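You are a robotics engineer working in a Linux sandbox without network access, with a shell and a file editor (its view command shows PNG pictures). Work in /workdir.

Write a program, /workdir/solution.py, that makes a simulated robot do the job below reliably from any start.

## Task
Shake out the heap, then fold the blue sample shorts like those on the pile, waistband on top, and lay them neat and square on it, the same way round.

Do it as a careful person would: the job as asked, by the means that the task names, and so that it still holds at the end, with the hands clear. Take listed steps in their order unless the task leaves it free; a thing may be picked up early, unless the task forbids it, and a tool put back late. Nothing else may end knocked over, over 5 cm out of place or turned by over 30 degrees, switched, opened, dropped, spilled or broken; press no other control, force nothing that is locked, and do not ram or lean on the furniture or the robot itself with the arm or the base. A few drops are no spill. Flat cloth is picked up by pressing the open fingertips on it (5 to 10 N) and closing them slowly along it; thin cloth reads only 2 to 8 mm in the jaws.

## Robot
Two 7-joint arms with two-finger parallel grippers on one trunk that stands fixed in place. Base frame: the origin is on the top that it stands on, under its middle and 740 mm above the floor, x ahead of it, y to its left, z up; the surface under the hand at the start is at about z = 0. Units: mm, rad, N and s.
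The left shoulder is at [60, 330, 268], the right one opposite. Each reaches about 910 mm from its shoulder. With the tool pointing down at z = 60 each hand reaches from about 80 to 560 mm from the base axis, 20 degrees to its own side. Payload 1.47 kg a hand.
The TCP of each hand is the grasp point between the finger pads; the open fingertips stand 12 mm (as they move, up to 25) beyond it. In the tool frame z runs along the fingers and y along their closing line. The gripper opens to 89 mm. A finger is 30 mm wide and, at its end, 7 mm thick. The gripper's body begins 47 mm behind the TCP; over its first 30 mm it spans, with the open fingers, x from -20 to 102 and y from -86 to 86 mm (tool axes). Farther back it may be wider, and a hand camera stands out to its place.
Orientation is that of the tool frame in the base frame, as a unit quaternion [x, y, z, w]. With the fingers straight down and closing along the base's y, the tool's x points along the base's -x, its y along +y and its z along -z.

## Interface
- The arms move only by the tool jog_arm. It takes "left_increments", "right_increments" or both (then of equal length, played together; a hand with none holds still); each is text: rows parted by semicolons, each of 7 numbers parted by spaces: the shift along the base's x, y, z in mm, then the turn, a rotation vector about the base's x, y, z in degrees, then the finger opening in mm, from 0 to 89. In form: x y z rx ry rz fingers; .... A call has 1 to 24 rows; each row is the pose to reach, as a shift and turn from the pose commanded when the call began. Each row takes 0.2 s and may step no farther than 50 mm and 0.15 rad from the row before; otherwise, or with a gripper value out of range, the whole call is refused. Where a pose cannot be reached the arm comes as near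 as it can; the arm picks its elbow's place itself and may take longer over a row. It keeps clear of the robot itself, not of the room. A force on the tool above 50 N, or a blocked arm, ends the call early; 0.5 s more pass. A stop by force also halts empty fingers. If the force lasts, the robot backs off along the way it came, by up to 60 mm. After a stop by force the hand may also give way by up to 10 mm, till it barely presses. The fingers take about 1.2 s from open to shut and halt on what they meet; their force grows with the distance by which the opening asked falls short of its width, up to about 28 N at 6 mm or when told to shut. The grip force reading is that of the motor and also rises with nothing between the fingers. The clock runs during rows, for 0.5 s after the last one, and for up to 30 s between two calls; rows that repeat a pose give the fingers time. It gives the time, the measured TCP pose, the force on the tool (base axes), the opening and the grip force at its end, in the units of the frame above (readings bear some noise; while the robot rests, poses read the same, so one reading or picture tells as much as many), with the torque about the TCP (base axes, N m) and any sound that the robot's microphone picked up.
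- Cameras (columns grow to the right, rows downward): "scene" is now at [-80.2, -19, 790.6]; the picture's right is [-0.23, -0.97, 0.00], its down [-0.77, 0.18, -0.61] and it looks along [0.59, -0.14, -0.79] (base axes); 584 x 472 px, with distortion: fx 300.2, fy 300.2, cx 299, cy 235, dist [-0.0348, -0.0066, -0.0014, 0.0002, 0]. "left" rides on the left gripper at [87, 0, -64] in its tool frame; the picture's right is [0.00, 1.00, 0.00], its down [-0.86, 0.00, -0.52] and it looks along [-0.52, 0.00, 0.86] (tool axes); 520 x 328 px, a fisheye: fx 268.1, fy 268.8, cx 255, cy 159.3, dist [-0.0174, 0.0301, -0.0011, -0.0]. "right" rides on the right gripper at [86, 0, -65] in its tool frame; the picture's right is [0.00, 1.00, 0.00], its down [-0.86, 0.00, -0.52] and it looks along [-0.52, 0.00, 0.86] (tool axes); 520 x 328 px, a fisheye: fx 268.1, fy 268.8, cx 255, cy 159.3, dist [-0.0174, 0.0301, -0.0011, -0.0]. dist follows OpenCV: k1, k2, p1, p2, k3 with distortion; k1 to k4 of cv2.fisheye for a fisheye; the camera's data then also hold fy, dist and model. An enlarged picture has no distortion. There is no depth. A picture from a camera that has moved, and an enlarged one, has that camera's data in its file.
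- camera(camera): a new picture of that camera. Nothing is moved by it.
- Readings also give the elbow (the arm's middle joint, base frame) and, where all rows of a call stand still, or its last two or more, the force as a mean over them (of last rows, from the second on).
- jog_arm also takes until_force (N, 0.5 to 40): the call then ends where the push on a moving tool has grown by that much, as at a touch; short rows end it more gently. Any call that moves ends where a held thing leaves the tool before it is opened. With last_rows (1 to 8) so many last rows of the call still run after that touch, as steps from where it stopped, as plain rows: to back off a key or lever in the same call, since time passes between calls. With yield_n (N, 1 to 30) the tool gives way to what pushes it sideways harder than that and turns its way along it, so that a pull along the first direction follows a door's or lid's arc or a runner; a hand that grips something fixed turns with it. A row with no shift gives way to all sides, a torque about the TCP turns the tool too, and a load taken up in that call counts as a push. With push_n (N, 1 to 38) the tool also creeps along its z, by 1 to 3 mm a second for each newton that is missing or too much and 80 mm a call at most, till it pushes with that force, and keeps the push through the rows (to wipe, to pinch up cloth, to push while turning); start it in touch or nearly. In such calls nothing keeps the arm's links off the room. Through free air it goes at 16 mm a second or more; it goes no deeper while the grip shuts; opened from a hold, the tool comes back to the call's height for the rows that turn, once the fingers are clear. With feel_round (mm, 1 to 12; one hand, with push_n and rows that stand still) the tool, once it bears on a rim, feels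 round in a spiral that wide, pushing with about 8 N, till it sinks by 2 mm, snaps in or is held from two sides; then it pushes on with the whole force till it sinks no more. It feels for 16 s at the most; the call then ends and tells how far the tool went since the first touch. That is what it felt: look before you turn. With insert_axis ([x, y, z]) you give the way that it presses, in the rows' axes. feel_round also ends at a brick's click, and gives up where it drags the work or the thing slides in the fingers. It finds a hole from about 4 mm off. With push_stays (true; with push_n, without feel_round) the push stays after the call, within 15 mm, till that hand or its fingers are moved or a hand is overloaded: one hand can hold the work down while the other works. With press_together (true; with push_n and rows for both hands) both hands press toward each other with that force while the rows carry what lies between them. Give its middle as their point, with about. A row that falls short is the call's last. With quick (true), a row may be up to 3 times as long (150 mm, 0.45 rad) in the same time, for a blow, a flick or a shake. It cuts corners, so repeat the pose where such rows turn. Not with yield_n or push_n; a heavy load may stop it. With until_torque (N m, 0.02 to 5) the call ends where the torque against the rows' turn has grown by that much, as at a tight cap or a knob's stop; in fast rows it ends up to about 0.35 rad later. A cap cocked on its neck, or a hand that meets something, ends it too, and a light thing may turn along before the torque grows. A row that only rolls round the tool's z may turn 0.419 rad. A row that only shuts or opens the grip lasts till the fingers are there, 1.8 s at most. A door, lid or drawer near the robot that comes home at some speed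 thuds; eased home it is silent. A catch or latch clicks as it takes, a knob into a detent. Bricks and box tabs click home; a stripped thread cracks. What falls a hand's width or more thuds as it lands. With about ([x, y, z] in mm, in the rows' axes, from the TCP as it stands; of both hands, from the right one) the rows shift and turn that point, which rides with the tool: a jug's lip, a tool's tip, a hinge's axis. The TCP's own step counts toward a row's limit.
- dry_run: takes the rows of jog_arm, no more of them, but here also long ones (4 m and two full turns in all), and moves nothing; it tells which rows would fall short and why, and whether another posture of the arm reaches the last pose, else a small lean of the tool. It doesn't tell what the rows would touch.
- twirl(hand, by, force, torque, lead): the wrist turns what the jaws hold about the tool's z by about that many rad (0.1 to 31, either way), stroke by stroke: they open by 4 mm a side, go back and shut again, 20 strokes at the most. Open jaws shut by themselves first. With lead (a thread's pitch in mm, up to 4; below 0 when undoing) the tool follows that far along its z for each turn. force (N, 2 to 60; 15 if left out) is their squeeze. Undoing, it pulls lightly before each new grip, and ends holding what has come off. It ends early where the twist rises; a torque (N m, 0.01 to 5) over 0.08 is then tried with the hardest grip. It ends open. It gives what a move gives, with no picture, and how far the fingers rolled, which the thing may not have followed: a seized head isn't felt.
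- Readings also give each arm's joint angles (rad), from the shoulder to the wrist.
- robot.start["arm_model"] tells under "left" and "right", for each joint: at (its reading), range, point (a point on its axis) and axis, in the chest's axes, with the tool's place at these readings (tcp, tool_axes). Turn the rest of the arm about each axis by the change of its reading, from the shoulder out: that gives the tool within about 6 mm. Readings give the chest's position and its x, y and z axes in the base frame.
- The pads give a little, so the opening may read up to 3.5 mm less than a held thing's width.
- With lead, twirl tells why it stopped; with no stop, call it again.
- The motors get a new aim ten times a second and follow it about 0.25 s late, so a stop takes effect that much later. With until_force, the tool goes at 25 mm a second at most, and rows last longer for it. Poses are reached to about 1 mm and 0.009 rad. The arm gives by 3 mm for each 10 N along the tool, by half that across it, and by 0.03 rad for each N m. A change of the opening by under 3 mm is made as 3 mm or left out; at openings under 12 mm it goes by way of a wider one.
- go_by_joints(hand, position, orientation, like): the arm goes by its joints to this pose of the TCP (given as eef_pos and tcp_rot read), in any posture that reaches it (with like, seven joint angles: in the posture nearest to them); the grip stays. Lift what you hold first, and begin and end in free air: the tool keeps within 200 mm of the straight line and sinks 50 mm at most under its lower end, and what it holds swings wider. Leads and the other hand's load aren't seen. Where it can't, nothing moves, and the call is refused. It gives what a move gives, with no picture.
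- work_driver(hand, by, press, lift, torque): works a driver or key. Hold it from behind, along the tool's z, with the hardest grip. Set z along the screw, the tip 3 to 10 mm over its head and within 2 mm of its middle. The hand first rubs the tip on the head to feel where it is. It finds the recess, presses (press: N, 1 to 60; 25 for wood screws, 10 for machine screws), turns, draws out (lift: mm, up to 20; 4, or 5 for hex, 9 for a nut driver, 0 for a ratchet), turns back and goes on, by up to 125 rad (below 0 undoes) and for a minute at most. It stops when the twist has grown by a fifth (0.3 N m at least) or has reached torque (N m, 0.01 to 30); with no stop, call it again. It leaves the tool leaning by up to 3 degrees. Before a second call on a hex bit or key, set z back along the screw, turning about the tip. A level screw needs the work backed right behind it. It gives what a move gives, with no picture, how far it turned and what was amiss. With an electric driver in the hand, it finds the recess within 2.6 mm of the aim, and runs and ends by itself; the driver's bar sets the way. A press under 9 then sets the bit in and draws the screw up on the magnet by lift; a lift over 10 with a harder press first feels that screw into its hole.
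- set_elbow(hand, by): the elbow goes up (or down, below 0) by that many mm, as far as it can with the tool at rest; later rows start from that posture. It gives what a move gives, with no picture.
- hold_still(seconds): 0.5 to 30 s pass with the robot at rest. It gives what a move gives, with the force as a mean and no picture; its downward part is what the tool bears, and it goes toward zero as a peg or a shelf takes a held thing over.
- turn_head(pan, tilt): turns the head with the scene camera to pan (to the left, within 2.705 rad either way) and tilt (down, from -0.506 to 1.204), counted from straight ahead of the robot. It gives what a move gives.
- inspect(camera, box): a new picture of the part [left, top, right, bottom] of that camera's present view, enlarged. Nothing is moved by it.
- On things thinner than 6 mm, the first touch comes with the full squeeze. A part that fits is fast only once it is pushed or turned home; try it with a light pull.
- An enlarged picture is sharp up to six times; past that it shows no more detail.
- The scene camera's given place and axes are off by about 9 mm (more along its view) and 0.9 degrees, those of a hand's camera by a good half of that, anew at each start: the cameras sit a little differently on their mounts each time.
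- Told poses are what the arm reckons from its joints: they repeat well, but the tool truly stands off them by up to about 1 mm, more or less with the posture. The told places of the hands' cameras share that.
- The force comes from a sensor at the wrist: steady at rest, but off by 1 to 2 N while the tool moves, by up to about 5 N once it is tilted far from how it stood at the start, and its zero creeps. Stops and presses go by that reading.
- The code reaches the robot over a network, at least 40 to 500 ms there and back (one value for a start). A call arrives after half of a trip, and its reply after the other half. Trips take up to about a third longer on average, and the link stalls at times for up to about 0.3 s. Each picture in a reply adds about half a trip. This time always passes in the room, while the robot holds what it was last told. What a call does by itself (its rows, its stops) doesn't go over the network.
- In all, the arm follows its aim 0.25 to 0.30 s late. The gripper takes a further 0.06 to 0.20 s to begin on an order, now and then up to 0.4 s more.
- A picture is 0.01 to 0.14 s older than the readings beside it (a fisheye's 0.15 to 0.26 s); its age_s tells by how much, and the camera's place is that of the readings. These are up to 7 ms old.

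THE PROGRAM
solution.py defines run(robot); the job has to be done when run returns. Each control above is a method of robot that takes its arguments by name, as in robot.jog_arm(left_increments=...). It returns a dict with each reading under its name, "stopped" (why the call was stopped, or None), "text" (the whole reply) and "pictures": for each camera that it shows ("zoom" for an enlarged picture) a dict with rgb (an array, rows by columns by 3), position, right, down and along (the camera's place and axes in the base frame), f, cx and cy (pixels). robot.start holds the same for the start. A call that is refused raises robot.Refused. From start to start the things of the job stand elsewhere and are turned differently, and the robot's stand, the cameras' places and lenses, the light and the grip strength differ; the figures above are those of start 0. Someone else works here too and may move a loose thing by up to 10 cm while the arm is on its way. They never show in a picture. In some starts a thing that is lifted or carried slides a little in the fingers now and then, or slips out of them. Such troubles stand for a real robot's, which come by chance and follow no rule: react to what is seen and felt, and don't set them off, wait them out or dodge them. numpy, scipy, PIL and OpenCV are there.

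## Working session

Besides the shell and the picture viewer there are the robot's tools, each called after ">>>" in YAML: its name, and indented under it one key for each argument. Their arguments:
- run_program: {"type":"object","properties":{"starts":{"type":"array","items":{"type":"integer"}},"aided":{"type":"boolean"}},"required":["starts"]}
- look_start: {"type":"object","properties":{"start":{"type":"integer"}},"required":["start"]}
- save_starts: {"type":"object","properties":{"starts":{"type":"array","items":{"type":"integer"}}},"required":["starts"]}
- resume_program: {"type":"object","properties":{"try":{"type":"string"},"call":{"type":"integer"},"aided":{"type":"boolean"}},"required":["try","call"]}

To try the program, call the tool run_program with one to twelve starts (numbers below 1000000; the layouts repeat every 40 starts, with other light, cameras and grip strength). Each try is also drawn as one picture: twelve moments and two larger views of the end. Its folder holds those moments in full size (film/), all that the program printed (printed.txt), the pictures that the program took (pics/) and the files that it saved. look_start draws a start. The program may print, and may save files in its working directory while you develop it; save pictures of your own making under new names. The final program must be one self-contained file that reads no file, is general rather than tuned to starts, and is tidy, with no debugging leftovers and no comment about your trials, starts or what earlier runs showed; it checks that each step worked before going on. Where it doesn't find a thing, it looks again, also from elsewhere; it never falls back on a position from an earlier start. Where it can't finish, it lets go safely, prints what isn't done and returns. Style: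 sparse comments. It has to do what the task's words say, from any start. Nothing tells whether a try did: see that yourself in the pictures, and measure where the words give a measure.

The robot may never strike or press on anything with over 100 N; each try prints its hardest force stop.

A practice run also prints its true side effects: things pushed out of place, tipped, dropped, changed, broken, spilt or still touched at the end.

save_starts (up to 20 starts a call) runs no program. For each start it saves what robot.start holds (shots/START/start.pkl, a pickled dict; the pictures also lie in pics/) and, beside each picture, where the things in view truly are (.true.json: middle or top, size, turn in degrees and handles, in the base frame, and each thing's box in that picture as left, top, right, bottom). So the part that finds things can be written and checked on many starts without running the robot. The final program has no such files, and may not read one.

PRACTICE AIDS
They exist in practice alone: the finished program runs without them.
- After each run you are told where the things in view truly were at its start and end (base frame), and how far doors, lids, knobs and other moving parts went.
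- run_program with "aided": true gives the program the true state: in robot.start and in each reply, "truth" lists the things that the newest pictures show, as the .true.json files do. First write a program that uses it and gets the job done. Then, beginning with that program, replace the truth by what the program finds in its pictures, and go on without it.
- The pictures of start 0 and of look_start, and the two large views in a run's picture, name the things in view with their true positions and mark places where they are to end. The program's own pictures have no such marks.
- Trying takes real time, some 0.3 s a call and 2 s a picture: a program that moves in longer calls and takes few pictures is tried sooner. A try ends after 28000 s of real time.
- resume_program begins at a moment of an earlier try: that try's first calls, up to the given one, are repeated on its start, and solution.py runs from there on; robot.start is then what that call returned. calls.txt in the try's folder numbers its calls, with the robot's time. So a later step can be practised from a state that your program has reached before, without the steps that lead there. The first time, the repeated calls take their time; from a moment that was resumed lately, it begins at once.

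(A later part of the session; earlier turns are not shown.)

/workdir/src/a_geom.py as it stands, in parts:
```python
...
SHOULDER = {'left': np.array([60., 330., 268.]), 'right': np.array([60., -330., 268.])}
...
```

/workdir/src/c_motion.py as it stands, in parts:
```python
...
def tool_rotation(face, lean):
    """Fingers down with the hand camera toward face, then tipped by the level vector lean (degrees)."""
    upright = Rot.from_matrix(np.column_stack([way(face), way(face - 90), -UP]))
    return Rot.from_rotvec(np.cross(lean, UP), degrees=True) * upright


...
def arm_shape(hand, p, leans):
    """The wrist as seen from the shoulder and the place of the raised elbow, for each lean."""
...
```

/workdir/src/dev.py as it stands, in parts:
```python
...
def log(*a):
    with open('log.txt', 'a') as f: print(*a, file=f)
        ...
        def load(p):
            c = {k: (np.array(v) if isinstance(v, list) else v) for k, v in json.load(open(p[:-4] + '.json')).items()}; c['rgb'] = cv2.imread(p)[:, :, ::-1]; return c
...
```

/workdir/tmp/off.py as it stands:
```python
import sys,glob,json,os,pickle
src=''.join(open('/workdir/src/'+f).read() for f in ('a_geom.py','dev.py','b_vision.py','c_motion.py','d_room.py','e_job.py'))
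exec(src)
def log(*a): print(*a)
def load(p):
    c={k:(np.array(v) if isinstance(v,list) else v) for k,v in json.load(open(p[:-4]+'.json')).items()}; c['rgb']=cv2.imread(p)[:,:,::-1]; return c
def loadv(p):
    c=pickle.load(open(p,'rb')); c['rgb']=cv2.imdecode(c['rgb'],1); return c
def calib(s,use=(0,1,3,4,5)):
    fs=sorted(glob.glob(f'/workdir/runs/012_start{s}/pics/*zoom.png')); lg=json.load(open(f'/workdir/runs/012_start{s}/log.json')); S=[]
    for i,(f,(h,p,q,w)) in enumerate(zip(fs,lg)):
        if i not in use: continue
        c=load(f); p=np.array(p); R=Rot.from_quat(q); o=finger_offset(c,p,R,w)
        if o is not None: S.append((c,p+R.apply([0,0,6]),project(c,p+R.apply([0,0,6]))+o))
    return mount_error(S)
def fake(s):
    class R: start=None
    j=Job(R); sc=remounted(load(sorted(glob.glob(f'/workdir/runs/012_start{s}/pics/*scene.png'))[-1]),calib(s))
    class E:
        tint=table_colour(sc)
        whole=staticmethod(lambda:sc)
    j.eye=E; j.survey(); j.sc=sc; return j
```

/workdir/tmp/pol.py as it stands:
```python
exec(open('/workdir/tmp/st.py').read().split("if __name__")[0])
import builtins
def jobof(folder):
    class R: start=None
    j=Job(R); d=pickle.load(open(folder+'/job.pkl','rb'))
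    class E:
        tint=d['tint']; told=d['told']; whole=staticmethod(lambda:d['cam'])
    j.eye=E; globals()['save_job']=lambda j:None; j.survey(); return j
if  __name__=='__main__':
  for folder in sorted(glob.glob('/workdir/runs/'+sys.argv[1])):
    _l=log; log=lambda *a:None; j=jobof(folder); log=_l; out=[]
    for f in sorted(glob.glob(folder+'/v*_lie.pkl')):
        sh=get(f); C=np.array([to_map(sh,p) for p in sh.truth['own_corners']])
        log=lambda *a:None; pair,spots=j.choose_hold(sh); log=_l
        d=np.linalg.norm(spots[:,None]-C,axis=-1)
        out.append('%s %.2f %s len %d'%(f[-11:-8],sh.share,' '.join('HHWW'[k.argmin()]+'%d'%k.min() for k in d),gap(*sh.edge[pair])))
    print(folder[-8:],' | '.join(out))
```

View /workdir/tmp/a.jpg

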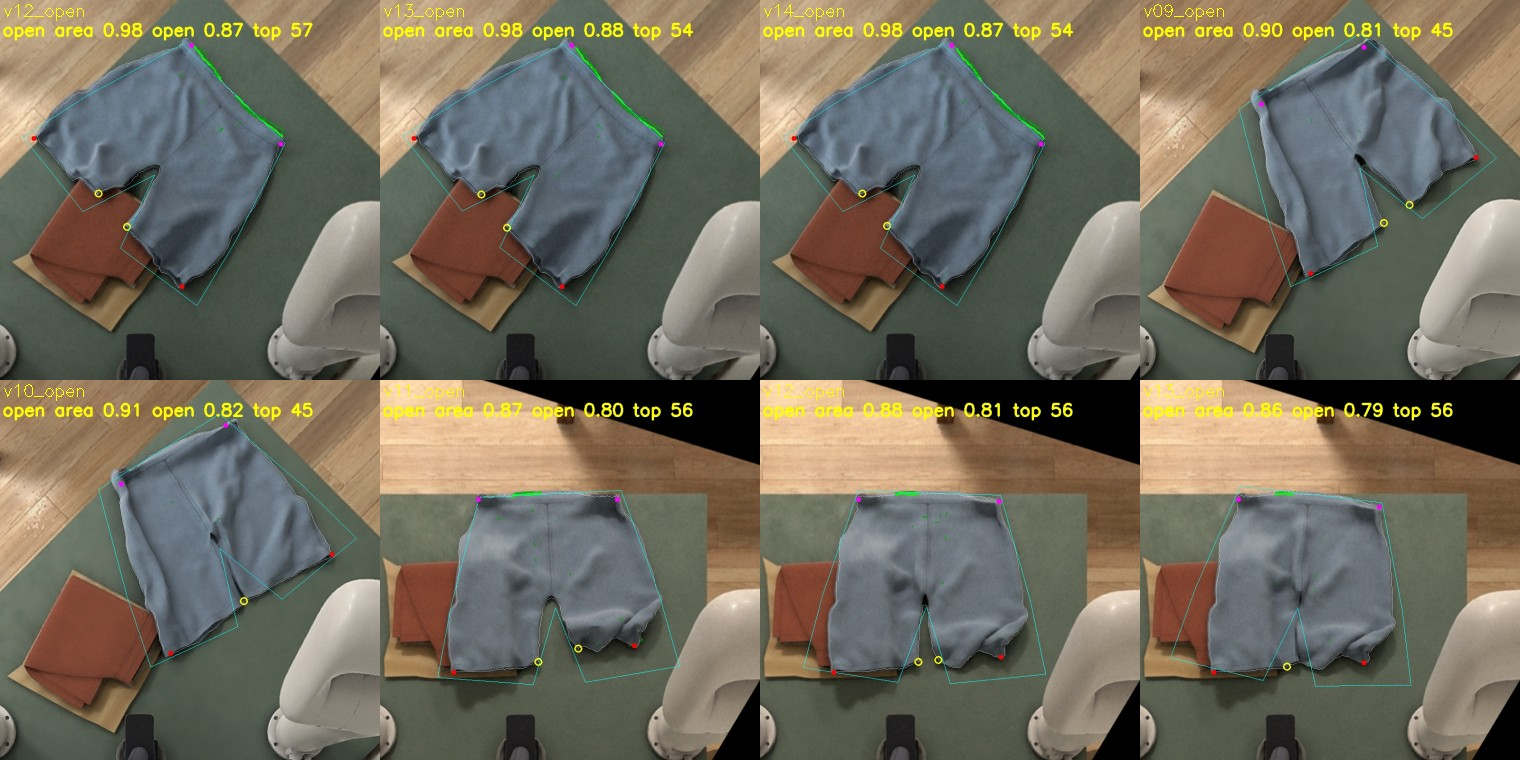

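```bash
cd /workdir && cat runs/0{25,29,30,32}_start*/printed.txt | grep -i "trying\|Not done" | sort | uniq -c | sort -rn; grep -h -i "leaves\|left the\|slip\|slid" runs/0{25,29,30,32}_start*/log.txt | cut -c1-200 | sort | uniq -c | sort -rn | head; python3 - <<'E'
import glob,re,collections
for f in sorted(glob.glob('/workdir/runs/032_start*/log.txt')):
    out=[];prev={}
    for l in open(f):
        m=re.match(r'([lr]) t([\d.]+) \[(.*?)\] err.* w ([\d.]+) g ([\d.-]+)',l)
        if not m: continue
        h,t,p,w,g=m[1],float(m[2]),list(map(float,m[3].split())),float(m[4]),float(m[5])
        if w<16 and p[2]<90 and h in prev and (prev[h][1]>30): out.append('%s%.0fs w%.1f g%.0f'%(h,t-prev[h][0],w,g))
        prev[h]=(t,w)
    print(f[-16:-8],' | '.join(out))
E
sed -n 1,200p runs/032_start0/log.txt | grep -v truth | cut -c1-125 | sed -n 38,100p
```

```text
      8 Trying again: the hands did not get where they should.
      8 Trying again: a hand did not get to the cloth.
      5 Trying again: the layers do not come apart.
      4 Trying again: the shorts do not lie flat.
      4 Trying again: one leg lies over the other.
      3 Trying again: the halves do not lie on each other.
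      3 Trying again: a pinch came up empty.
      1 Trying again: the legs do not stay together.
      1 Trying again: the cloth slipped out of the fingers.
      1 Trying again: a corner is not where it should be.
      1 Not done: the shorts are not folded on the pile, as the shorts could not be found.
      1 RETRY the cloth slipped out of the fingers
      1     ['stopped in row 5 (left hand): the held thing left the tool; the commanded pose is now the measured one']
      1     ['stopped in row 1 (right hand): the held thing left the tool; the commanded pose is now the measured one']
2_start0 l4s w4.3 g28 | l9s w3.9 g8 | r9s w4.7 g28 | l9s w3.1 g28 | r9s w3.5 g10 | l9s w8.2 g13 | r9s w7.0 g14 | r3s w0.0 g23 | l7s w4.3 g28 | r7s w3.9 g28 | l6s w9.0 g26 | r6s w6.6 g20
_start12 l5s w4.3 g28 | l5s w4.3 g28 | l9s w4.3 g4 | r9s w7.6 g26 | l6s w6.0 g19 | r6s w3.6 g28 | l4s w7.6 g24 | l9s w4.3 g6 | r9s w7.2 g23
_start14 l9s w6.1 g7 | l4s w6.3 g20 | l5s w8.0 g24 | r5s w6.3 g22 | l9s w5.7 g6 | r9s w1.7 g27 | l4s w7.6 g23 | r4s w2.7 g28 | l9s w4.8 g5 | r9s w4.8 g6
2_start2 r4s w5.2 g28 | r9s w3.5 g4 | l4s w7.5 g26 | r4s w8.1 g25 | l9s w2.9 g5 | r9s w4.9 g28 | l5s w4.3 g17 | r5s w4.3 g28 | l9s w4.1 g28 | r9s w7.5 g11
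_start22 l5s w6.5 g24 | r9s w2.4 g4 | l5s w1.6 g28 | r5s w3.5 g28 | l5s w2.7 g28 | r5s w5.1 g20 | r6s w0.0 g23 | l10s w4.3 g28 | r10s w4.1 g8 | l9s w3.2 g7
_start29 l8s w6.4 g9 | l9s w5.6 g5 | r9s w6.0 g9 | l4s w4.0 g26 | r4s w4.0 g25 | l5s w3.6 g25 | l4s w8.4 g23 | r4s w6.0 g18 | l4s w8.0 g21 | l5s w1.6 g25 | r5s w8.0 g25 | l5s w4.0 g25
2_start3 l5s w4.4 g25 | l9s w4.8 g4 | r9s w4.8 g25 | l5s w3.6 g25 | r5s w3.6 g24 | l9s w6.4 g10 | r9s w3.2 g25 | l9s w3.2 g25 | r9s w4.0 g5
_start33 l5s w5.6 g20 | r4s w6.4 g22 | l5s w6.8 g20 | r5s w3.2 g28 | l4s w6.0 g17 | l5s w3.6 g28 | r5s w6.4 g20 | l4s w4.8 g20 | l8s w5.2 g20 | r8s w6.4 g10 | l6s w8.0 g26 | r6s w2.4 g28
_start35 l4s w7.7 g16 | l9s w7.7 g14 | l9s w6.5 g12 | r9s w6.5 g14 | l9s w3.6 g4 | r9s w5.3 g19 | l5s w8.0 g24 | r5s w4.8 g28 | r4s w0.0 g22 | r3s w0.0 g23 | l16s w7.7 g14 | r16s w3.6 g27
_start36 r4s w5.9 g18 | l9s w7.6 g27 | r9s w3.5 g6 | l9s w5.1 g8 | l9s w6.8 g23 | r9s w6.8 g9 | l4s w9.2 g27 | l9s w3.2 g28 | r9s w3.5 g8 | l9s w6.5 g7 | r9s w4.3 g28
2_start5 r4s w6.5 g23 | r9s w5.9 g9 | l4s w6.8 g19 | r4s w7.1 g17 | l4s w0.0 g22 | l9s w3.7 g28 | r9s w5.9 g4 | l9s w3.7 g10 | r9s w7.1 g24
2_start9 l4s w6.8 g20 | l5s w7.6 g23 | l5s w4.6 g26 | r5s w8.0 g24 | l9s w4.9 g4 | r9s w6.1 g8 | l4s w7.2 g20 | l4s w4.6 g15 | r4s w7.6 g25
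arrange 1 Non [ 430. -200.    0.] 10.0
l t67.1 [245.  16. 160.] err [-1.  3. -5.] face -65 [-0.  0.] F [ 1.  0. -1.] w 3.9 g 7.2 q 0.7 -0.3 0.4 2.5 0.1 0.9 -0.2 el-
r t67.1 [ 654. -149.  160.] err [-2. -3. -7.] face 4 [-0. -0.] F [-1.  1. -2.] w 4.7 g 28.0 q 0.2 0.6 0.1 1.5 -0.1 1.1 0.3 el
l t69.3 [392.  18. 520.] err [-0. -0.  2.] face -123 [ 3. -3.] F [ 1. -0. -0.] w 3.9 g 6.5 q 0.6 0.1 0.1 1.1 -0.0 1.9 -1.4 el
r t69.3 [ 468. -418.  520.] err [1. 0. 2.] face -54 [-0. -0.] F [-0.  1. -1.] w 4.7 g 27.4 q -0.1 0.0 -0.1 1.1 0.0 2.0 0.7 el
l t71.4 [381.  76. 522.] err [  6. -31.  -1.] face -123 [ 3. -3.] F [ 1. -3. -1.] w 3.1 g 4.9 q 0.6 -0.0 0.1 1.2 0.0 1.9 -1.4
r t71.4 [ 480. -476.  522.] err [-5. 33. -1.] face -53 [ 1. -0.] F [-1.  3. -1.] w 4.7 g 27.6 q -0.1 0.0 -0.2 1.1 0.0 2.0 0.7
    ["stopped in row 4 (right hand): the force on the tool changed by as much as was asked; the commanded pose now lies on th
l t72.2 [388.  41. 521.] err [ 0.  0. -0.] face -123 [ 3. -3.] F [ 1. -2. -1.] w 3.1 g 4.4 q 0.6 0.0 0.1 1.2 0.0 1.9 -1.4 el-
r t72.2 [ 474. -439.  521.] err [-1. -0.  1.] face -53 [ 1. -0.] F [-1.  2. -1.] w 4.7 g 28.0 q -0.1 0.0 -0.2 1.1 0.0 2.0 0.7
l t75.6 [389.  37. 521.] err [-0. -0.  0.] face -123 [ 3. -3.] F [ 1. -2. -1.] w 3.1 g 4.4 q 0.6 0.0 0.1 1.2 0.0 1.9 -1.4 el-
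r t75.6 [ 473. -436.  522.] err [-0. -0. -1.] face -53 [ 2. -0.] F [-0.  2. -1.] w 4.7 g 28.1 q -0.1 0.0 -0.2 1.1 0.0 1.9 0.7
HANG -W 480 325 78 172 15
arrange 21 (1, [ 280. -275.    0.] 24.0
lay side 1 L 375 [[335, -96], [10, 200]]
l t80.2 [603. 132. 470.] err [-1. -0. -0.] face -109 [14. -5.] F [ 1. -1. -0.] w 3.1 g 4.4 q 0.4 0.2 -0.0 1.1 0.0 1.5 -1.6 el
r t80.2 [ 798. -307.  470.] err [-1.  1.  3.] face -40 [43.  1.] F [-1.  2.  1.] w 4.7 g 27.9 q 0.1 0.4 -0.0 1.1 0.0 0.9 0.7 
l t81.9 [603. 132. 415.] err [ 1. -1. -0.] face -109 [ 6. -2.] F [ 1. -2. -1.] w 3.1 g 4.3 q 0.4 0.4 -0.0 1.1 0.0 1.6 -1.6 el
r t81.9 [ 798. -307.  415.] err [ 0. -0. -2.] face -40 [36.  1.] F [-1.  2. -1.] w 4.7 g 27.8 q 0.1 0.5 -0.0 1.1 0.0 0.9 0.7 
l t83.7 [241. -40. 133.] err [-1.  0.  0.] face -109 [0. 0.] F [ 0. -0. -0.] w 2.7 g 3.9 q 0.7 -0.1 0.4 2.4 0.0 0.8 -0.8 el-5
r t83.7 [ 428. -461.   95.] err [-0. -1. -0.] face -40 [0. 0.] F [-0.  0. -1.] w 4.7 g 28.0 q -0.1 -0.0 -0.2 2.5 -0.0 0.7 0.4
l t85.1 [199. -92.  53.] err [ 0. -0. -0.] face -109 [-0. -0.] F [ 0.  0. -0.] w 2.7 g 4.5 q 0.9 0.2 0.4 2.3 -0.1 0.6 -0.5 el
r t85.1 [ 361. -458.   33.] err [1. 0. 1.] face -40 [ 0. -0.] F [0. 0. 1.] w 4.7 g 28.3 q -0.2 -0.0 -0.2 2.8 -0.0 0.4 0.3 el-
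l t86.6 [199. -93.  52.] err [0. 1. 0.] face -109 [-0. -0.] F [ 0.  0. -0.] w 49.5 g 0.1 q 0.9 0.2 0.4 2.3 -0.1 0.6 -0.5 el-5
r t86.6 [ 362. -458.   34.] err [-0.  0. -0.] face -40 [-0. -1.] F [-0. -0.  0.] w 49.5 g 0.1 q -0.2 -0.0 -0.2 2.8 -0.0 0.4 0
l t90.0 [450. 420. 380.] err [ 0.  0. -0.] face 13 [0. 0.] F [ 0.  0. -0.] w 88.9 g 0.0 q 0.1 -0.3 -0.2 1.9 -0.1 1.5 0.1 el-5
r t90.0 [ 640. -440.  380.] err [-0.  0. -1.] face -11 [ 3. -0.] F [-0.  0. -0.] w 88.9 g 0.0 q -0.1 0.4 -0.1 1.1 0.1 1.6 -0.
STEP open_out after call 53 t 90.0
length 432
take two 0.62 407
l t94.3 [205. -91.  70.] err [ 2. -1.  1.] face -31 [-0.  0.] F [ 0.  0. -1.] w 44.5 g 0.0 q 0.6 0.2 0.7 2.3 -0.2 0.7 0.9 el-
r t94.3 [ 584. -241.   70.] err [ 0. -1.  0.] face 20 [-0. -0.] F [-0.  0. -0.] w 44.1 g 0.0 q 0.1 0.4 0.1 2.0 -0.0 0.8 -0.2 
l t96.2 [205. -91.  30.] err [-1.  1. -0.] face -30 [ 0. -0.] F [1. 0. 0.] w 44.5 g 0.1 q 0.6 0.3 0.6 2.3 -0.4 0.5 1.0 el-596
r t96.2 [ 584. -241.   30.] err [-0.  0.  0.] face 20 [ 0. -0.] F [-0.  0.  0.] w 44.1 g 0.0 q 0.1 0.5 0.1 2.0 -0.0 0.7 -0.2 
l t105.4 [204. -90.  30.] err [ 1. -2. -2.] face -30 [ 0. -0.] F [1. 2. 7.] w 3.1 g 27.5 q 0.6 0.3 0.6 2.3 -0.4 0.5 1.0 el-59
r t105.4 [ 584. -241.   30.] err [ 2.  1. -4.] face 20 [ 0. -0.] F [-1.  0.  8.] w 3.5 g 9.7 q 0.1 0.5 0.1 2.0 -0.0 0.6 -0.1 
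r t111.6 [ 586. -240.   26.] err [ 0. -0.  0.] face 20 [0. 0.] F [-0.  1.  8.] w 3.9 g 7.2 q 0.1 0.5 0.1 2.0 -0.0 0.6 -0.2 el
arrange 1 Non [ 430. -200.    0.] 10.0
l t112.7 [205. -92. 160.] err [-1.  2. -4.] face -30 [-0. -0.] F [ 1.  0. -1.] w 3.1 g 28.1 q 0.5 0.0 0.7 2.3 -0.0 0.9 0.7 el
r t112.7 [ 586. -240.  160.] err [-2. -1. -5.] face 20 [0. 0.] F [-1.  0. -0.] w 3.9 g 6.2 q 0.1 0.3 0.1 1.9 -0.0 1.0 -0.2 el
l t114.7 [395.   1. 520.] err [ 0. -0. -0.] face -88 [ 4. -4.] F [ 1.  0. -1.] w 3.1 g 27.8 q 0.4 0.1 0.4 1.1 -0.1 1.9 -0.7 e
r t114.7 [ 465. -401.  520.] err [ 0. -0.  0.] face -38 [-0.  0.] F [-1.  0. -1.] w 3.5 g 5.4 q -0.1 0.0 -0.1 1.2 0.0 2.0 0.5
l t118.4 [382.  75. 520.] err [  1. -11.   1.] face -89 [ 4. -5.] F [ 1. -4. -1.] w 3.1 g 27.7 q 0.3 -0.1 0.3 1.3 0.1 1.8 -0.
r t118.4 [ 479. -476.  520.] err [-1. 10. -1.] face -38 [ 2. -0.] F [-1.  5. -1.] w 3.9 g 6.2 q -0.2 0.1 -0.2 1.1 0.0 1.9 0.3
    ["stopped in row 8 (left hand): the force on the tool changed by as much as was asked; the commanded pose now lies on the
l t119.1 [383.  61. 521.] err [ 0.  1. -0.] face -89 [ 5. -5.] F [ 1. -3. -1.] w 3.1 g 28.3 q 0.3 -0.1 0.3 1.3 0.1 1.8 -0.9 e
r t119.1 [ 477. -463.  520.] err [-0. -1. -0.] face -38 [ 2. -1.] F [-1.  4. -1.] w 3.5 g 6.0 q -0.1 0.0 -0.2 1.1 0.0 1.9 0.3
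l t122.7 [388.  36. 520.] err [ 0.  1. -1.] face -89 [ 4. -4.] F [ 1. -1. -1.] w 3.1 g 28.0 q 0.4 -0.0 0.4 1.2 0.0 1.8 -0.8 e
r t122.7 [ 472. -437.  519.] err [ 0. -0.  0.] face -38 [ 2. -1.] F [-0.  2. -0.] w 3.5 g 6.1 q -0.1 -0.0 -0.2 1.2 -0.0 1.9 0
HANG HH 480 22 44 333 320
arrange 7 (1, [ 280. -290.    0.] 18.0
lay side 1 L 330 [[310, 162], [310, -87]]
l t127.3 [600.  67. 470.] err [ 1. -0. -0.] face -81 [16. -8.] F [ 1. -0. -2.] w 3.1 g 27.9 q 0.3 0.3 0.3 1.1 -0.1 1.5 -0.9 e
r t127.3 [ 749. -390.  470.] err [-1.  1.  0.] face -30 [34. -3.] F [ 0.  1. -1.] w 3.5 g 5.2 q -0.0 0.4 -0.1 1.1 0.0 1.1 0.4
l t129.3 [600.  67. 370.] err [ 0. -0.  1.] face -81 [ 4. -2.] F [ 1. -1. -1.] w 3.1 g 28.4 q 0.3 0.4 0.3 1.1 -0.1 1.5 -0.9 e
r t129.3 [ 749. -390.  370.] err [ 1. -1.  0.] face -30 [21. -2.] F [-1.  2. -1.] w 3.5 g 6.2 q -0.0 0.5 -0.1 1.1 0.1 1.2 0.4
l t131.7 [266. -53. 133.] err [ 0.  1. -0.] face -81 [-0.  0.] F [ 1.  0. -1.] w 3.1 g 28.0 q 0.5 0.0 0.5 2.3 -0.0 0.8 -0.3 e
r t131.7 [ 408. -490.   95.] err [1. 0. 0.] face -30 [-0. -0.] F [-0.  1. -0.] w 3.5 g 5.4 q -0.2 -0.1 -0.2 2.5 -0.0 0.7 0.1 
l t133.9 [ 218. -100.   55.] err [-1. -0.  0.] face -80 [-0. -0.] F [ 1.  0. -1.] w 3.1 g 27.6 q 0.7 0.3 0.5 2.3 -0.2 0.6 -0.
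r t133.9 [ 342. -480.   33.] err [-0. -0.  0.] face -30 [-0. -0.] F [0. 0. 1.] w 3.5 g 5.4 q -0.2 -0.1 -0.3 2.8 -0.0 0.4 0.1 
l t135.4 [ 217. -100.   55.] err [ 0.  0. -0.] face -81 [ 0. -0.] F [ 0.  0. -0.] w 49.5 g 0.1 q 0.7 0.3 0.5 2.3 -0.3 0.6 -0.
r t135.4 [ 342. -480.   33.] err [-0. -0. -0.] face -30 [-0. -0.] F [-0.  0.  0.] w 49.9 g 0.0 q -0.2 -0.1 -0.3 2.8 -0.0 0.4 
l t137.7 [450. 420. 380.] err [-0.  1. -0.] face 13 [ 0. -0.] F [ 0.  1. -0.] w 88.5 g 0.2 q -0.1 -0.3 -0.1 1.9 -0.0 1.5 0.0 
```

```bash
cd /workdir && grep -n -B5 -A4 "held thing left" runs/0{25,29,30,32}_start*/log.txt | grep -v truth | cut -c1-190; grep -l "could not be found" runs/*/printed.txt; cat runs/032_start0/calls.txt | sed -n 55,75p | cut -c1-200
```

```text
runs/029_start12/log.txt-218-r t296.6 [ 478. -461.  519.] err [0. 0. 1.] face 26 [ 1. -0.] F [-1.  4. -1.] w 7.6 g 25.1 q -0.1 0.1 -0.3 1.1 0.0 2.0 -0.8 el-184 2979s
runs/029_start12/log.txt-219-l t301.7 [383.  90. 520.] err [ 1.  1. -0.] face -86 [ 4. -4.] F [-0. -4. -1.] w 5.5 g 17.6 q 1.0 -0.2 -0.3 1.4 -0.0 1.8 -0.8 el-628 3028s
runs/029_start12/log.txt-220-r t301.7 [ 478. -461.  520.] err [-0. -0. -1.] face 26 [ 1. -0.] F [-1.  4. -1.] w 7.6 g 24.7 q -0.1 0.1 -0.3 1.1 0.0 2.0 -0.8 el-184 3028s
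runs/029_start12/log.txt-221-RETRY the layers do not come apart
runs/029_start12/log.txt-222-l t303.2 [384.  91. 520.] err [-1.  0. -0.] face -86 [ 4. -5.] F [-1. -1.  0.] w 49.2 g 0.0 q 1.0 -0.2 -0.3 1.4 -0.0 1.8 -0.8 el-629 3043s
runs/029_start12/log.txt:223:    ['stopped in row 1 (right hand): the held thing left the tool; the commanded pose is now the measured one']
runs/029_start12/log.txt-224-l t307.0 [450. 420. 380.] err [-0. -0.  1.] face 13 [-0.  0.] F [-0. -0.  0.] w 88.8 g 0.0 q 0.5 -0.3 -0.6 1.9 -0.2 1.5 0.2 el-625 3054s
runs/029_start12/log.txt-225-arrange 0 Non [550.  40.   0.] -105.0
runs/029_start12/log.txt-226-r t309.5 [ 441. -366.  520.] err [-0.  0. -0.] face -5 [0. 0.] F [0. 0. 0.] w 0.0 g 0.0 q 0.1 -0.1 -0.1 1.3 -0.0 2.0 0.0 el-154 3057s
runs/029_start12/log.txt-227-r t312.1 [ 488. -192.  260.] err [ 0. -0.  0.] face 18 [ 0. -0.] F [0. 0. 0.] w 0.0 g 0.1 q 0.2 -0.1 0.1 2.0 -0.0 1.2 0.0 el-171 3060s
--
runs/030_start3/log.txt-131-r t198.6 [ 190. -152.   70.] err [0. 0. 1.] face 123 [ 16. -26.] F [-0.  0.  0.] w 44.0 g 0.1 q 0.5 -0.4 0.9 2.9 -0.1 0.9 -0.8 el-170 1180s
runs/030_start3/log.txt-132-l t200.2 [482. 201.  30.] err [-0.  0.  1.] face 19 [-0. -0.] F [-0. -0.  0.] w 43.6 g 0.1 q 0.2 0.3 0.1 2.4 -0.0 0.5 0.7 el-383 1186s
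runs/030_start3/log.txt-133-r t200.2 [ 190. -152.   30.] err [0. 1. 2.] face 123 [ 16. -25.] F [-0. -1.  9.] w 44.4 g 0.3 q 0.3 -0.2 1.0 2.9 -0.3 0.8 -0.6 el-220 1186s
runs/030_start3/log.txt-134-l t202.5 [481. 201.  31.] err [ 0.  0. -6.] face 19 [-0.  0.] F [0. 0. 0.] w 36.9 g 0.0 q 0.2 0.3 0.1 2.4 -0.0 0.5 0.7 el-388 1200s
runs/030_start3/log.txt-135-r t202.5 [ 190. -151.   32.] err [0. 1. 1.] face 123 [ 16. -25.] F [ 0. -0.  4.] w 34.8 g 1.6 q 0.3 -0.2 1.0 2.9 -0.3 0.8 -0.6 el-218 1200s
runs/030_start3/log.txt:136:    ['stopped in row 5 (left hand): the held thing left the tool; the commanded pose is now the measured one']
runs/030_start3/log.txt-137-l t205.2 [482. 201.  24.] err [ 1. -1. -0.] face 19 [ 0. -0.] F [-0.  0.  8.] w 0.0 g 19.7 q 0.2 0.3 0.1 2.4 -0.0 0.5 0.7 el-388 1220s
runs/030_start3/log.txt-138-r t205.2 [ 190. -150.   33.] err [ 1.  1. -0.] face 123 [ 16. -25.] F [-0.  1.  9.] w 6.8 g 20.2 q 0.3 -0.2 1.0 2.9 -0.3 0.8 -0.6 el-219 1220s
runs/030_start3/log.txt-139-RETRY a pinch came up empty
runs/030_start3/log.txt-140-l t208.5 [483. 200.  24.] err [-1.  1. -0.] face 19 [-0.  0.] F [-0.  0. -0.] w 49.2 g 0.1 q 0.2 0.3 0.1 2.4 -0.0 0.5 0.7 el-388 1243s
runs/025_start3/printed.txt
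55 90.3 s inspect
56 90.3 s inspect
57 94.3 s jog_arm
58 96.2 s jog_arm
59 105.4 s jog_arm
60 111.6 s jog_arm
61 112.7 s jog_arm
62 114.7 s jog_arm
63 118.4 s jog_arm
64 119.1 s jog_arm
65 122.7 s jog_arm
66 122.7 s inspect
67 122.8 s inspect
68 127.3 s jog_arm
69 129.3 s jog_arm
70 131.7 s jog_arm
71 133.9 s jog_arm
72 135.4 s jog_arm
73 137.7 s jog_arm
74 137.7 s camera
75 137.9 s inspect
```

```bash
cd /workdir && python3 - <<'E'
import pickle,numpy as np
s=pickle.load(open('shots/0/start.pkl','rb'))
print(s.keys()); 
import pprint; pprint.pprint(s['arm_model'],width=200,compact=True)
print(s['text'][:1500])
E
```

```text
dict_keys(['stopped', 'text', 'clock', 'left_eef_pos', 'left_tcp_rot', 'left_contact_force', 'left_torque', 'left_width', 'left_grip_force', 'left_joint angles', 'left_elbow', 'right_eef_pos', 'right_tcp_rot', 'right_contact_force', 'right_torque', 'right_width', 'right_grip_force', 'right_joint angles', 'right_elbow', 'chest position', 'chest axes', 'head pan, tilt', 'pictures', 'arm_model'])
{'left': {'at': [0.88226, -0.10437, 0.06318, 1.75057, 0.00698, 1.49557, -2.19685],
          'axis': [[0.0, 0.0, -1.0], [0.7721, 0.6355, 0.0], [0.0662, -0.0805, -0.9946], [0.8105, 0.5858, 0.0066], [-0.5845, 0.8079, 0.0754], [0.8102, 0.5862, -0.0004], [0.0005, 0.0, 1.0]],
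          'point': [[60.0, 330.0, 0.0], [60.0, 330.0, 0.0], [40.6, 353.6, 291.4], [71.2, 311.2, 296.9], [274.4, 29.5, 348.3], [274.4, 29.5, 348.3], [318.9, -32.1, 251.3]],
          'range': [[-3.05433, 3.05433], [-2.02458, 2.05949], [-3.05433, 3.05433], [-0.05236, 3.15905], [-3.05433, 3.05433], [-1.65806, 3.10669], [-3.05433, 3.05433]],
          'slides': [False, False, False, False, False, False, False],
          'tcp': [318.8, -32.1, 101.5],
          'tool_axes': [[-1.0, -0.0003, 0.0005], [-0.0003, 1.0, 0.0], [-0.0005, 0.0, -1.0]]},
 'right': {'at': [-1.2521, -0.37036, 0.77877, 2.12058, 0.27105, 1.30236, 2.55848],
           'axis': [[0.0, 0.0, 1.0], [0.9496, 0.3133, 0.0], [-0.1134, 0.3437, 0.9322], [0.4708, 0.8448, -0.2542], [0.8052, -0.5292, -0.2674], [0.5501, 0.8351, 0.0039], [0.0003, 0.0044, -1.0]],
           'point': [[60.0, -330.0, 0.0], [60.0, -330.0, 0.0], [26.8, -229.3, 273.2], [72.7, -250.8, 286.7], [376.4, -426.0, 267.1], [376.4, -426.0, 267.1], [439.9, -467.4, 170.0]],
           'range': [[-3.05433, 3.05433], [-2.02458, 2.05949], [-3.05433, 3.05433], [-0.05236, 3.15905], [-3.05433, 3.05433], [-1.65806, 3.10669], [-3.05433, 3.05433]],
           'slides': [False, False, False, False, False, False, False],
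           'tcp': [440.0, -466.7, 20.2],
           'tool_axes': [[-1.0, -0.0005, -0.0003], [-0.0005, 1.0, 0.0044], [0.0003, 0.0044, -1.0]]}}
clock: 0.0
left_eef_pos: [318.3, -32.8, 369.5]
left_tcp_rot: [0.0, 1.0, 0.0, 0.0]
left_contact_force: [0.0, 0.0, 0.0]
left_torque: [0.0, 0.0, 0.0]
left_width: 88.9
left_grip_force: 0.1
left_joint angles: [0.881, -0.105, 0.063, 1.751, 0.007, 1.496, -2.197]
left_elbow: [71.2, 310.9, 564.9]
right_eef_pos: [439.2, -467.3, 288.1]
right_tcp_rot: [0.0, 1.0, 0.003, 0.0]
right_contact_force: [0.0, 0.0, 0.0]
right_torque: [0.0, 0.0, 0.0]
right_width: 88.9
right_grip_force: 0.1
right_joint angles: [-1.251, -0.37, 0.778, 2.121, 0.271, 1.302, 2.559]
right_elbow: [72.1, -251.1, 555.0]
chest position: [-0.2, -0.3, 268.0]
chest axes: [[1.0, -0.0009, 0.0], [0.0009, 1.0, 0.0], [0.0, 0.0, 1.0]]
head pan, tilt: [-0.23, 0.918]
```

```bash
cd /workdir && cp -r src tmp/src_032 && cat tmp/st.py | head -20 && cat tmp/ed.py && cat tmp/fake.py && cat > tmp/col.py <<'E'
exec(open('/workdir/tmp/st.py').read().split("if __name__")[0])
import re
BALLS=np.array([(0,0,-15,30),(0,42,-70,44),(0,-42,-70,44),(85,0,-75,38),(75,0,-125,40),(0,0,-150,50),(0,0,-235,55)],float)
def balls(hand,p,face,lean):
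    wrist,elbow=arm_shape(hand,p,lean); wrist=wrist+SHOULDER[hand]
    arm=[(*(wrist+(elbow-wrist)*t),55) for t in (0,.25,.5,.75,1)]
    return np.vstack([np.column_stack([p+tool_rotation(face,lean).apply(BALLS[:,:3]),BALLS[:,3]]),arm])
def clear(a,b):
    d=np.linalg.norm(a[:,None,:3]-b[:,:3],axis=-1)-a[:,None,3]-b[:,3]
    return d.min(),np.unravel_index(d.argmin(),d.shape)
rows=[]
for f in sorted(glob.glob('/workdir/runs/0[23]*_start*/log.txt')):
    L=open(f).read().split('\n')
    for i,l in enumerate(L[:-2]):
        m=[re.match(r'([lr]) t([\d.]+) \[(.*?)\] err \[(.*?)\] face (-?\d+) \[(.*?)\] F \[(.*?)\]',k) for k in L[i:i+2]]
        if not(m[0] and m[1] and m[0][2]==m[1][2] and m[0][1]!=m[1][1]): continue
        v=lambda s:np.array(list(map(float,s.split())))
        try: B=[balls({'l':'left','r':'right'}[k[1]],v(k[3])+v(k[4]),float(k[5]),np.array([*v(k[6]),0])) for k in m]
        except Exception: continue
        c,ij=clear(*B); F=min(np.linalg.norm(v(k[7])[:2]) for k in m)
        msg=L[i+2] if 'other arm' in L[i+2] else ''
        rows.append((c,tuple(map(int,ij)),F,f[14:-8],m[0][2],'STOP' if 'passed its limit' in msg else 'avoid' if msg else ''))
rows.sort(key=lambda r:r[0])
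for r in rows:
    if r[0]<22 or r[5] or r[2]>9: print('%d'%r[0],r[1],'F%d'%r[2],*r[3:])
print(len(rows))
E
python3 tmp/col.py
```

```text
exec(open('/workdir/tmp/off.py').read())
dec=lambda c:{**c,'rgb':cv2.imdecode(c['rgb'],1)}
def get(f):
    d=pickle.load(open(f,'rb')); mask=np.unpackbits(d['mask'])[:560*650].reshape(560,650)>0
    S=d['surface']; ij=np.indices((560,650))/4
    surface=np.dstack([map_coordinates(S[...,k],ij,order=1,mode='nearest') for k in range(3)])
    sh=Shape(mask,surface,[dec(t) for t in d['tiles']]); sh.cam=dec(d['cam']); sh.truth=d['truth']
    return sh
if __name__=='__main__':
    for f in sorted(glob.glob('/workdir/runs/'+sys.argv[1])):
        sh=get(f); e=sh.waistband(); tr=sh.truth
        W=np.array([to_map(sh,p) for p in tr['own_corners'][2:]])
        onout=np.linalg.norm(sh.edge[:,None]-W,axis=-1).min(0)
        print(f[14:],'%.2f'%sh.share,'W gap %d'%gap(*W),'off outline',onout,'|', e and ('len %d'%gap(*sh.edge[e]), np.linalg.norm(sh.edge[e][:,None]-W,axis=-1).min(1)))
def sub(p, pairs):
    s=open(p).read()
    for a,b in pairs:
        assert s.count(a)==1, (p, a, s.count(a))
        s=s.replace(a,b)
    open(p,'w').write(s)
# a dry run of the motion code against a fake robot, with saved shapes for the looks
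exec(open('/workdir/tmp/pol.py').read().split("if  __name__")[0])
import re,time
class Fake:
    class Refused(Exception): pass
    def __init__(s):
        s.r={'clock':0,'stopped':None,'text':''}
        for h in HANDS: s.r.update({h+'_eef_pos':PARKED[h],h+'_tcp_rot':tool_rotation(bearing(h,PARKED[h]),np.zeros(3)).as_quat(),h+'_width':89,h+'_grip_force':20,h+'_contact_force':[0,0,0],h+'_joint angles':[0]*7,h+'_elbow':[0,0,0]})
        s.start=dict(s.r)
    def jog_arm(s,**k):
        for h in HANDS:
            if h+'_increments' in k:
                R=np.array([[float(v) for v in r.split()] for r in k[h+'_increments'].split(';')]); assert len(R)<=24
                d=np.linalg.norm(np.diff(np.vstack([[0]*3,R[:,:3]]),axis=0),axis=1).max(); assert d<=(150 if k.get('quick') else 50),d
                q=Rot.from_rotvec(np.vstack([[0]*3,R[:,3:6]]),degrees=True); a=(q[1:]*q[:-1].inv()).magnitude().max(); assert a<=(0.45 if k.get('quick') else 0.15),a
                s.r[h+'_eef_pos']=s.r[h+'_eef_pos']+R[-1,:3]; s.r[h+'_tcp_rot']=(q[-1]*Rot.from_quat(s.r[h+'_tcp_rot'])).as_quat(); s.r[h+'_width']=max(4,R[-1,6])
        s.r['clock']+=0.6+0.2*len(R); return dict(s.r)
log=lambda *a:None; log_jog=lambda *a:None; snap_shape=snap_hang=snap_half=lambda *a,**k:None
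if __name__=='__main__':
  for folder in sys.argv[1:]:
    j=jobof('/workdir/runs/'+folder); j.robot=Fake(); t=j.arms.table; j.arms=j.room.arms=Arms(j.robot); j.arms.table=t
    j.hanging=lambda:np.array([(d,y) for d in range(40,370,5) for y in range(-140,141,5)])
    log=lambda *a:print('  ',*a); frame=None
    for f in sorted(glob.glob('/workdir/runs/'+folder+'/v*_lie.pkl')):
        t0=time.time(); c=j.robot.r['clock']; step,frame=j.open_out(get(f),frame); print(f[-12:],step.__name__,j.holds,'%.1f s cpu, %.0f s'%(time.time()-t0,j.robot.r['clock']-c))
    log=lambda *a:None
-48 (4, 4) F1 029_start8 26.7 
-47 (4, 4) F0 029_start8 20.4 
-47 (4, 4) F14 029_start8 39.5 avoid
-46 (4, 4) F0 029_start8 21.6 
-46 (4, 4) F0 029_start8 28.0 
-45 (3, 3) F0 029_start8 31.0 avoid
-44 (3, 3) F6 029_start8 29.9 
-44 (3, 3) F3 029_start8 36.6 
-43 (3, 3) F2 029_start8 31.8 
-35 (1, 3) F2 025_start4 45.8 
-34 (3, 5) F18 029_start14 77.9 
-34 (1, 3) F0 025_start4 48.2 
-33 (4, 4) F0 025_start11 40.6 
-33 (1, 3) F5 029_start35 44.5 
-32 (3, 5) F18 029_start14 76.5 avoid
-31 (1, 3) F0 029_start35 47.1 
-30 (1, 3) F2 029_start32 51.1 
-30 (2, 3) F1 029_start12 39.2 
-29 (2, 3) F0 029_start12 28.4 
-29 (1, 3) F0 029_start32 54.0 
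-28 (2, 3) F2 029_start12 47.9 
-28 (2, 3) F0 029_start12 30.0 
-28 (4, 4) F1 029_start27 44.1 
-24 (1, 3) F1 025_start4 42.7 
-23 (1, 3) F0 025_start4 28.6 
-23 (3, 4) F6 030_start8 224.3 
-23 (2, 3) F2 029_start12 67.9 
-23 (3, 5) F0 029_start14 73.1 
-23 (1, 3) F0 025_start4 24.4 
-22 (1, 3) F2 025_start4 29.9 
-22 (3, 5) F0 029_start14 74.0 avoid
-22 (4, 4) F0 029_start11 28.7 
-22 (1, 3) F0 025_start4 31.8 
-21 (1, 3) F0 029_start35 21.4 
-21 (5, 6) F0 029_start14 71.8 avoid
-21 (1, 3) F0 029_start35 26.6 
-21 (1, 3) F0 025_start4 23.3 
-21 (2, 3) F0 029_start12 70.8 
-21 (1, 3) F0 025_start4 38.5 
-21 (1, 3) F1 029_start35 27.8 
-20 (5, 6) F0 029_start14 69.0 avoid
-20 (1, 3) F0 029_start35 20.1 
-20 (1, 3) F0 025_start4 34.1 
-19 (1, 3) F0 029_start32 31.4 
-19 (3, 3) F1 029_start27 43.0 
-19 (5, 6) F0 029_start14 66.1 avoid
-19 (5, 6) F0 029_start14 68.1 
-18 (1, 3) F0 029_start32 26.7 
-18 (3, 4) F7 030_start1 178.3 
-18 (3, 3) F1 029_start27 36.5 
-18 (1, 3) F0 029_start32 25.4 
-18 (5, 6) F0 029_start14 62.5 avoid
-18 (4, 5) F18 032_start0 247.8 
-18 (3, 3) F1 025_start11 32.6 
-17 (1, 3) F1 029_start32 32.8 
-17 (3, 3) F0 025_start11 22.3 
-17 (1, 3) F2 025_start4 33.1 
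-17 (3, 3) F0 029_start27 25.7 
-16 (3, 3) F0 025_start11 23.4 
-16 (6, 6) F3 024_start0 171.7 
-16 (3, 3) F0 029_start27 26.9 
-15 (6, 6) F0 024_start0 173.9 
-15 (4, 5) F32 032_start0 249.1 avoid
-15 (1, 3) F0 029_start22 23.2 
-14 (1, 1) F3 025_start4 312.9 
-14 (6, 6) F4 025_start0 176.9 
-14 (6, 6) F0 025_start0 179.1 
-14 (4, 2) F3 025_start1 291.3 
-13 (1, 3) F0 029_start22 24.6 
-13 (1, 3) F0 029_start22 33.3 
-13 (2, 2) F1 025_start1 70.6 
-12 (1, 1) F0 025_start4 314.9 
-12 (2, 2) F0 025_start1 57.2 
-12 (1, 3) F0 029_start22 41.7 
-11 (3, 1) F1 032_start35 255.5 STOP
-11 (3, 3) F2 025_start4 227.5 
-11 (3, 1) F0 029_start14 32.5 
-11 (1, 2) F4 025_start11 92.9 
-11 (2, 2) F0 025_start1 78.0 
-11 (3, 3) F0 025_start4 230.4 
-11 (3, 3) F1 025_start4 207.9 
-11 (3, 1) F0 029_start14 39.1 
-11 (3, 1) F0 029_start14 22.6 
-10 (2, 3) F0 029_start12 50.2 
-10 (5, 4) F10 025_start8 20.6 
-10 (2, 2) F0 025_start1 55.1 
-9 (5, 4) F19 025_start8 34.1 
-9 (4, 5) F1 030_start27 159.6 
-9 (3, 1) F0 029_start14 40.9 
-9 (3, 1) F1 029_start14 24.0 
-8 (3, 3) F1 025_start4 202.8 
-8 (6, 5) F0 030_start8 64.1 avoid
-8 (4, 2) F0 025_start1 292.8 
-8 (2, 3) F0 029_start12 64.1 
-8 (6, 6) F0 029_start27 126.2 avoid
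-8 (5, 4) F20 025_start8 30.7 
-8 (6, 5) F0 030_start8 65.3 
-8 (5, 4) F19 025_start8 21.9 
-8 (3, 3) F0 025_start4 209.9 
-7 (1, 3) F0 029_start32 35.0 
-7 (6, 6) F3 026_start0 179.3 
-7 (1, 3) F0 029_start35 29.8 
-7 (2, 3) F0 030_start35 157.4 
-6 (5, 4) F1 030_start35 161.8 
-6 (3, 3) F0 025_start4 211.9 
-6 (3, 3) F0 025_start4 201.5 
-6 (5, 4) F0 030_start35 164.9 
-5 (1, 3) F0 029_start32 37.6 
-5 (5, 4) F0 030_start35 156.4 
-5 (6, 6) F0 026_start0 181.7 
-5 (6, 5) F0 030_start8 50.5 avoid
-5 (3, 4) F0 029_start27 62.6 
-5 (1, 4) F0 029_start32 68.2 
-5 (2, 3) F0 029_start12 58.7 
-5 (2, 3) F0 029_start12 53.1 
-5 (1, 4) F0 029_start32 61.9 
-4 (1, 3) F0 029_start32 41.8 
-4 (3, 3) F1 029_start11 27.4 
-4 (5, 4) F0 029_start22 252.4 
-4 (3, 3) F0 029_start11 22.9 
-4 (3, 3) F0 029_start11 21.5 
-4 (3, 1) F0 032_start22 222.5 STOP
-3 (3, 4) F1 029_start27 59.6 
-3 (6, 5) F0 030_start8 51.5 
-3 (1, 4) F0 029_start32 63.4 
-3 (4, 5) F5 025_start1 287.9 
-3 (4, 5) F2 025_start1 283.9 
-3 (3, 3) F0 029_start27 56.5 
-3 (1, 3) F0 029_start35 32.7 
-3 (4, 5) F7 030_start0 193.0 
-2 (5, 4) F0 029_start22 249.9 
-2 (1, 4) F0 029_start32 69.7 
-2 (1, 3) F0 029_start35 36.5 
-2 (1, 2) F3 025_start11 75.6 
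-1 (4, 5) F18 032_start0 236.9 
-1 (4, 5) F9 030_start0 185.1 
-1 (1, 3) F2 029_start32 36.5 
0 (4, 5) F7 030_start0 162.9 
0 (3, 4) F5 029_start27 194.0 
0 (1, 3) F0 029_start22 43.7 
0 (1, 1) F1 025_start4 299.1 
0 (1, 3) F3 029_start35 40.4 
0 (2, 3) F2 029_start12 51.9 
0 (5, 4) F0 029_start22 244.6 
0 (1, 1) F2 025_start4 303.8 
0 (1, 1) F0 025_start1 28.4 
0 (4, 5) F4 030_start0 160.8 
0 (5, 4) F0 029_start22 243.2 
1 (1, 1) F0 025_start1 22.3 
1 (6, 10) F1 030_start8 163.3 
1 (1, 2) F0 027_start13 241.3 
1 (1, 1) F1 025_start1 27.1 
2 (1, 2) F4 025_start11 79.2 
3 (1, 3) F2 029_start35 31.1 
3 (6, 6) F0 025_start1 21.2 
3 (4, 5) F2 025_start0 173.6 
3 (1, 2) F0 027_start13 238.3 
3 (3, 1) F0 029_start14 43.0 
3 (3, 3) F0 025_start4 218.7 
4 (1, 2) F0 025_start11 66.7 
4 (3, 3) F0 025_start4 214.4 
4 (2, 2) F0 025_start1 80.9 
4 (1, 1) F4 025_start4 298.1 
4 (1, 2) F0 027_start13 236.2 
4 (1, 2) F0 025_start11 65.3 
5 (4, 5) F1 025_start1 278.3 
5 (3, 3) F0 025_start11 42.6 
5 (4, 5) F2 029_start14 58.8 
6 (4, 5) F0 029_start14 61.1 
6 (1, 1) F8 025_start4 296.8 
6 (3, 3) F0 029_start27 46.0 
6 (4, 5) F1 026_start0 175.6 
6 (1, 3) F3 029_start22 58.5 
6 (5, 4) F2 029_start22 263.6 
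7 (1, 2) F2 025_start11 96.6 
7 (5, 4) F0 029_start22 259.6 
7 (3, 3) F0 025_start13 111.1 
7 (5, 4) F0 029_start22 265.9 
8 (2, 2) F1 026_start0 192.7 
8 (4, 5) F1 025_start0 169.6 
8 (5, 4) F0 029_start22 256.2 
8 (4, 5) F1 026_start0 172.4 
8 (3, 4) F1 025_start13 109.4 
8 (3, 1) F0 029_start14 50.4 
8 (1, 2) F0 025_start2 182.1 
8 (5, 4) F0 025_start2 294.2 
8 (1, 4) F0 029_start22 61.2 
8 (3, 3) F2 025_start4 213.4 
9 (4, 5) F0 025_start1 280.6 
9 (3, 3) F0 025_start4 224.2 
9 (4, 5) F0 029_start5 170.0 
9 (1, 3) F0 025_start8 36.2 
9 (3, 1) F0 029_start14 45.5 
9 (4, 5) F0 025_start1 273.0 
9 (4, 5) F1 025_start0 164.5 
9 (5, 4) F1 025_start2 291.1 
10 (4, 5) F0 025_start1 271.9 
10 (4, 5) F0 026_start0 167.0 
10 (3, 4) F0 025_start13 103.5 
10 (4, 5) F1 029_start5 155.3 
11 (3, 4) F0 025_start13 104.8 
11 (4, 5) F2 029_start5 167.9 
11 (4, 5) F0 029_start5 160.8 
11 (3, 1) F0 029_start14 55.2 
12 (6, 10) F0 025_start11 214.9 
12 (5, 4) F0 025_start2 285.4 
12 (3, 2) F0 029_start4 30.4 
12 (3, 2) F1 029_start4 29.0 
12 (4, 5) F0 029_start5 148.8 
12 (4, 5) F0 029_start5 149.9 
12 (6, 10) F0 030_start8 141.4 
12 (1, 1) F1 025_start4 309.4 
12 (4, 5) F1 024_start0 168.3 
12 (1, 2) F0 025_start2 179.9 
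12 (4, 5) F1 024_start0 162.8 
12 (1, 3) F2 029_start32 46.9 
12 (3, 2) F0 029_start4 33.0 
13 (1, 2) F0 025_start11 98.2 
13 (6, 10) F0 030_start8 139.3 avoid
13 (1, 2) F0 025_start4 65.2 
13 (1, 2) F0 025_start13 113.2 
13 (4, 5) F0 029_start5 157.8 
13 (4, 5) F0 026_start0 159.0 
13 (4, 5) F0 025_start0 157.9 
13 (3, 2) F0 029_start4 24.6 
13 (4, 5) F0 024_start0 165.1 
13 (3, 2) F0 029_start4 23.3 
13 (4, 5) F0 032_start36 269.3 
13 (4, 5) F0 025_start0 158.9 
13 (4, 5) F0 032_start36 251.8 
14 (4, 5) F0 026_start0 160.3 
14 (3, 2) F1 032_start0 244.9 
14 (4, 5) F1 029_start5 164.1 
14 (3, 5) F0 032_start36 290.4 
14 (3, 5) F0 032_start36 292.1 
14 (5, 4) F0 025_start2 302.1 
14 (1, 2) F0 025_start4 56.1 
14 (3, 4) F6 029_start27 230.6 
14 (6, 11) F0 030_start8 143.1 avoid
14 (5, 4) F0 025_start2 283.9 
14 (1, 3) F0 029_start32 71.8 
15 (4, 5) F1 026_start0 169.3 
15 (1, 3) F0 029_start22 46.3 
15 (4, 5) F2 025_start0 166.6 
15 (1, 2) F0 025_start4 76.3 
15 (4, 5) F0 032_start36 253.0 
15 (1, 2) F0 025_start2 172.3 
15 (3, 3) F0 029_start27 48.2 
15 (4, 5) F0 032_start36 261.9 
16 (3, 2) F0 032_start0 238.8 
16 (1, 3) F0 029_start22 50.3 
16 (3, 1) F2 029_start14 44.5 
16 (1, 2) F0 025_start4 73.5 
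16 (2, 2) F0 029_start3 46.2 
16 (3, 2) F1 029_start29 25.2 
16 (3, 5) F0 032_start36 289.0 
16 (3, 3) F0 029_start27 52.1 
16 (1, 3) F0 029_start22 54.5 
16 (2, 2) F0 029_start3 27.2 
17 (6, 6) F9 029_start11 83.8 
17 (1, 2) F0 025_start4 54.9 
17 (5, 4) F1 025_start13 216.1 
17 (1, 2) F0 025_start2 163.1 
18 (5, 4) F0 027_start13 211.9 
18 (4, 5) F0 032_start36 271.3 
18 (5, 4) F0 027_start13 216.6 
18 (5, 4) F0 027_start13 200.8 
18 (2, 2) F1 029_start3 28.7 
18 (5, 4) F0 025_start13 200.6 
18 (5, 4) F0 027_start13 219.9 
18 (5, 4) F1 025_start13 206.5 
18 (2, 2) F0 026_start0 188.4 
18 (3, 2) F0 029_start29 19.9 
18 (5, 4) F0 025_start13 208.7 
18 (5, 4) F0 025_start13 199.3 
18 (5, 4) F0 025_start13 212.0 
18 (2, 2) F1 026_start0 189.7 
19 (3, 2) F0 029_start29 26.5 
19 (3, 2) F3 029_start35 78.9 
19 (3, 2) F0 029_start29 21.0 
19 (2, 2) F1 029_start3 38.0 
19 (4, 5) F0 032_start36 284.0 
19 (4, 6) F1 030_start11 180.9 
19 (5, 4) F0 025_start13 221.3 
19 (1, 2) F0 025_start2 161.8 
19 (1, 2) F0 025_start11 84.1 
19 (1, 2) F1 025_start11 81.2 
19 (2, 2) F0 025_start3 27.4 
20 (5, 4) F0 027_start13 202.1 
20 (5, 4) F0 025_start13 219.7 
20 (5, 4) F0 027_start13 229.1 
20 (4, 5) F1 024_start0 157.5 
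20 (5, 4) F1 027_start13 227.1 
20 (4, 5) F0 024_start0 151.2 
20 (3, 3) F1 030_start1 163.1 
20 (2, 3) F0 025_start2 307.3 
20 (3, 3) F1 030_start8 203.5 
20 (1, 2) F0 025_start11 89.2 
20 (4, 5) F0 032_start36 282.1 
21 (3, 3) F0 029_start11 30.7 
21 (2, 2) F0 025_start3 42.6 
21 (2, 2) F0 025_start3 28.9 
21 (5, 4) F1 027_start13 223.2 
21 (3, 3) F0 030_start1 158.7 
21 (4, 5) F0 024_start0 152.2 
21 (2, 3) F1 025_start2 305.8 
47 (6, 6) F9 029_start32 231.1 
57 (1, 3) F2 030_start8 57.0 avoid
86 (1, 2) F0 029_start27 19.7 avoid
145 (3, 2) F10 029_start35 257.1 
2727
```

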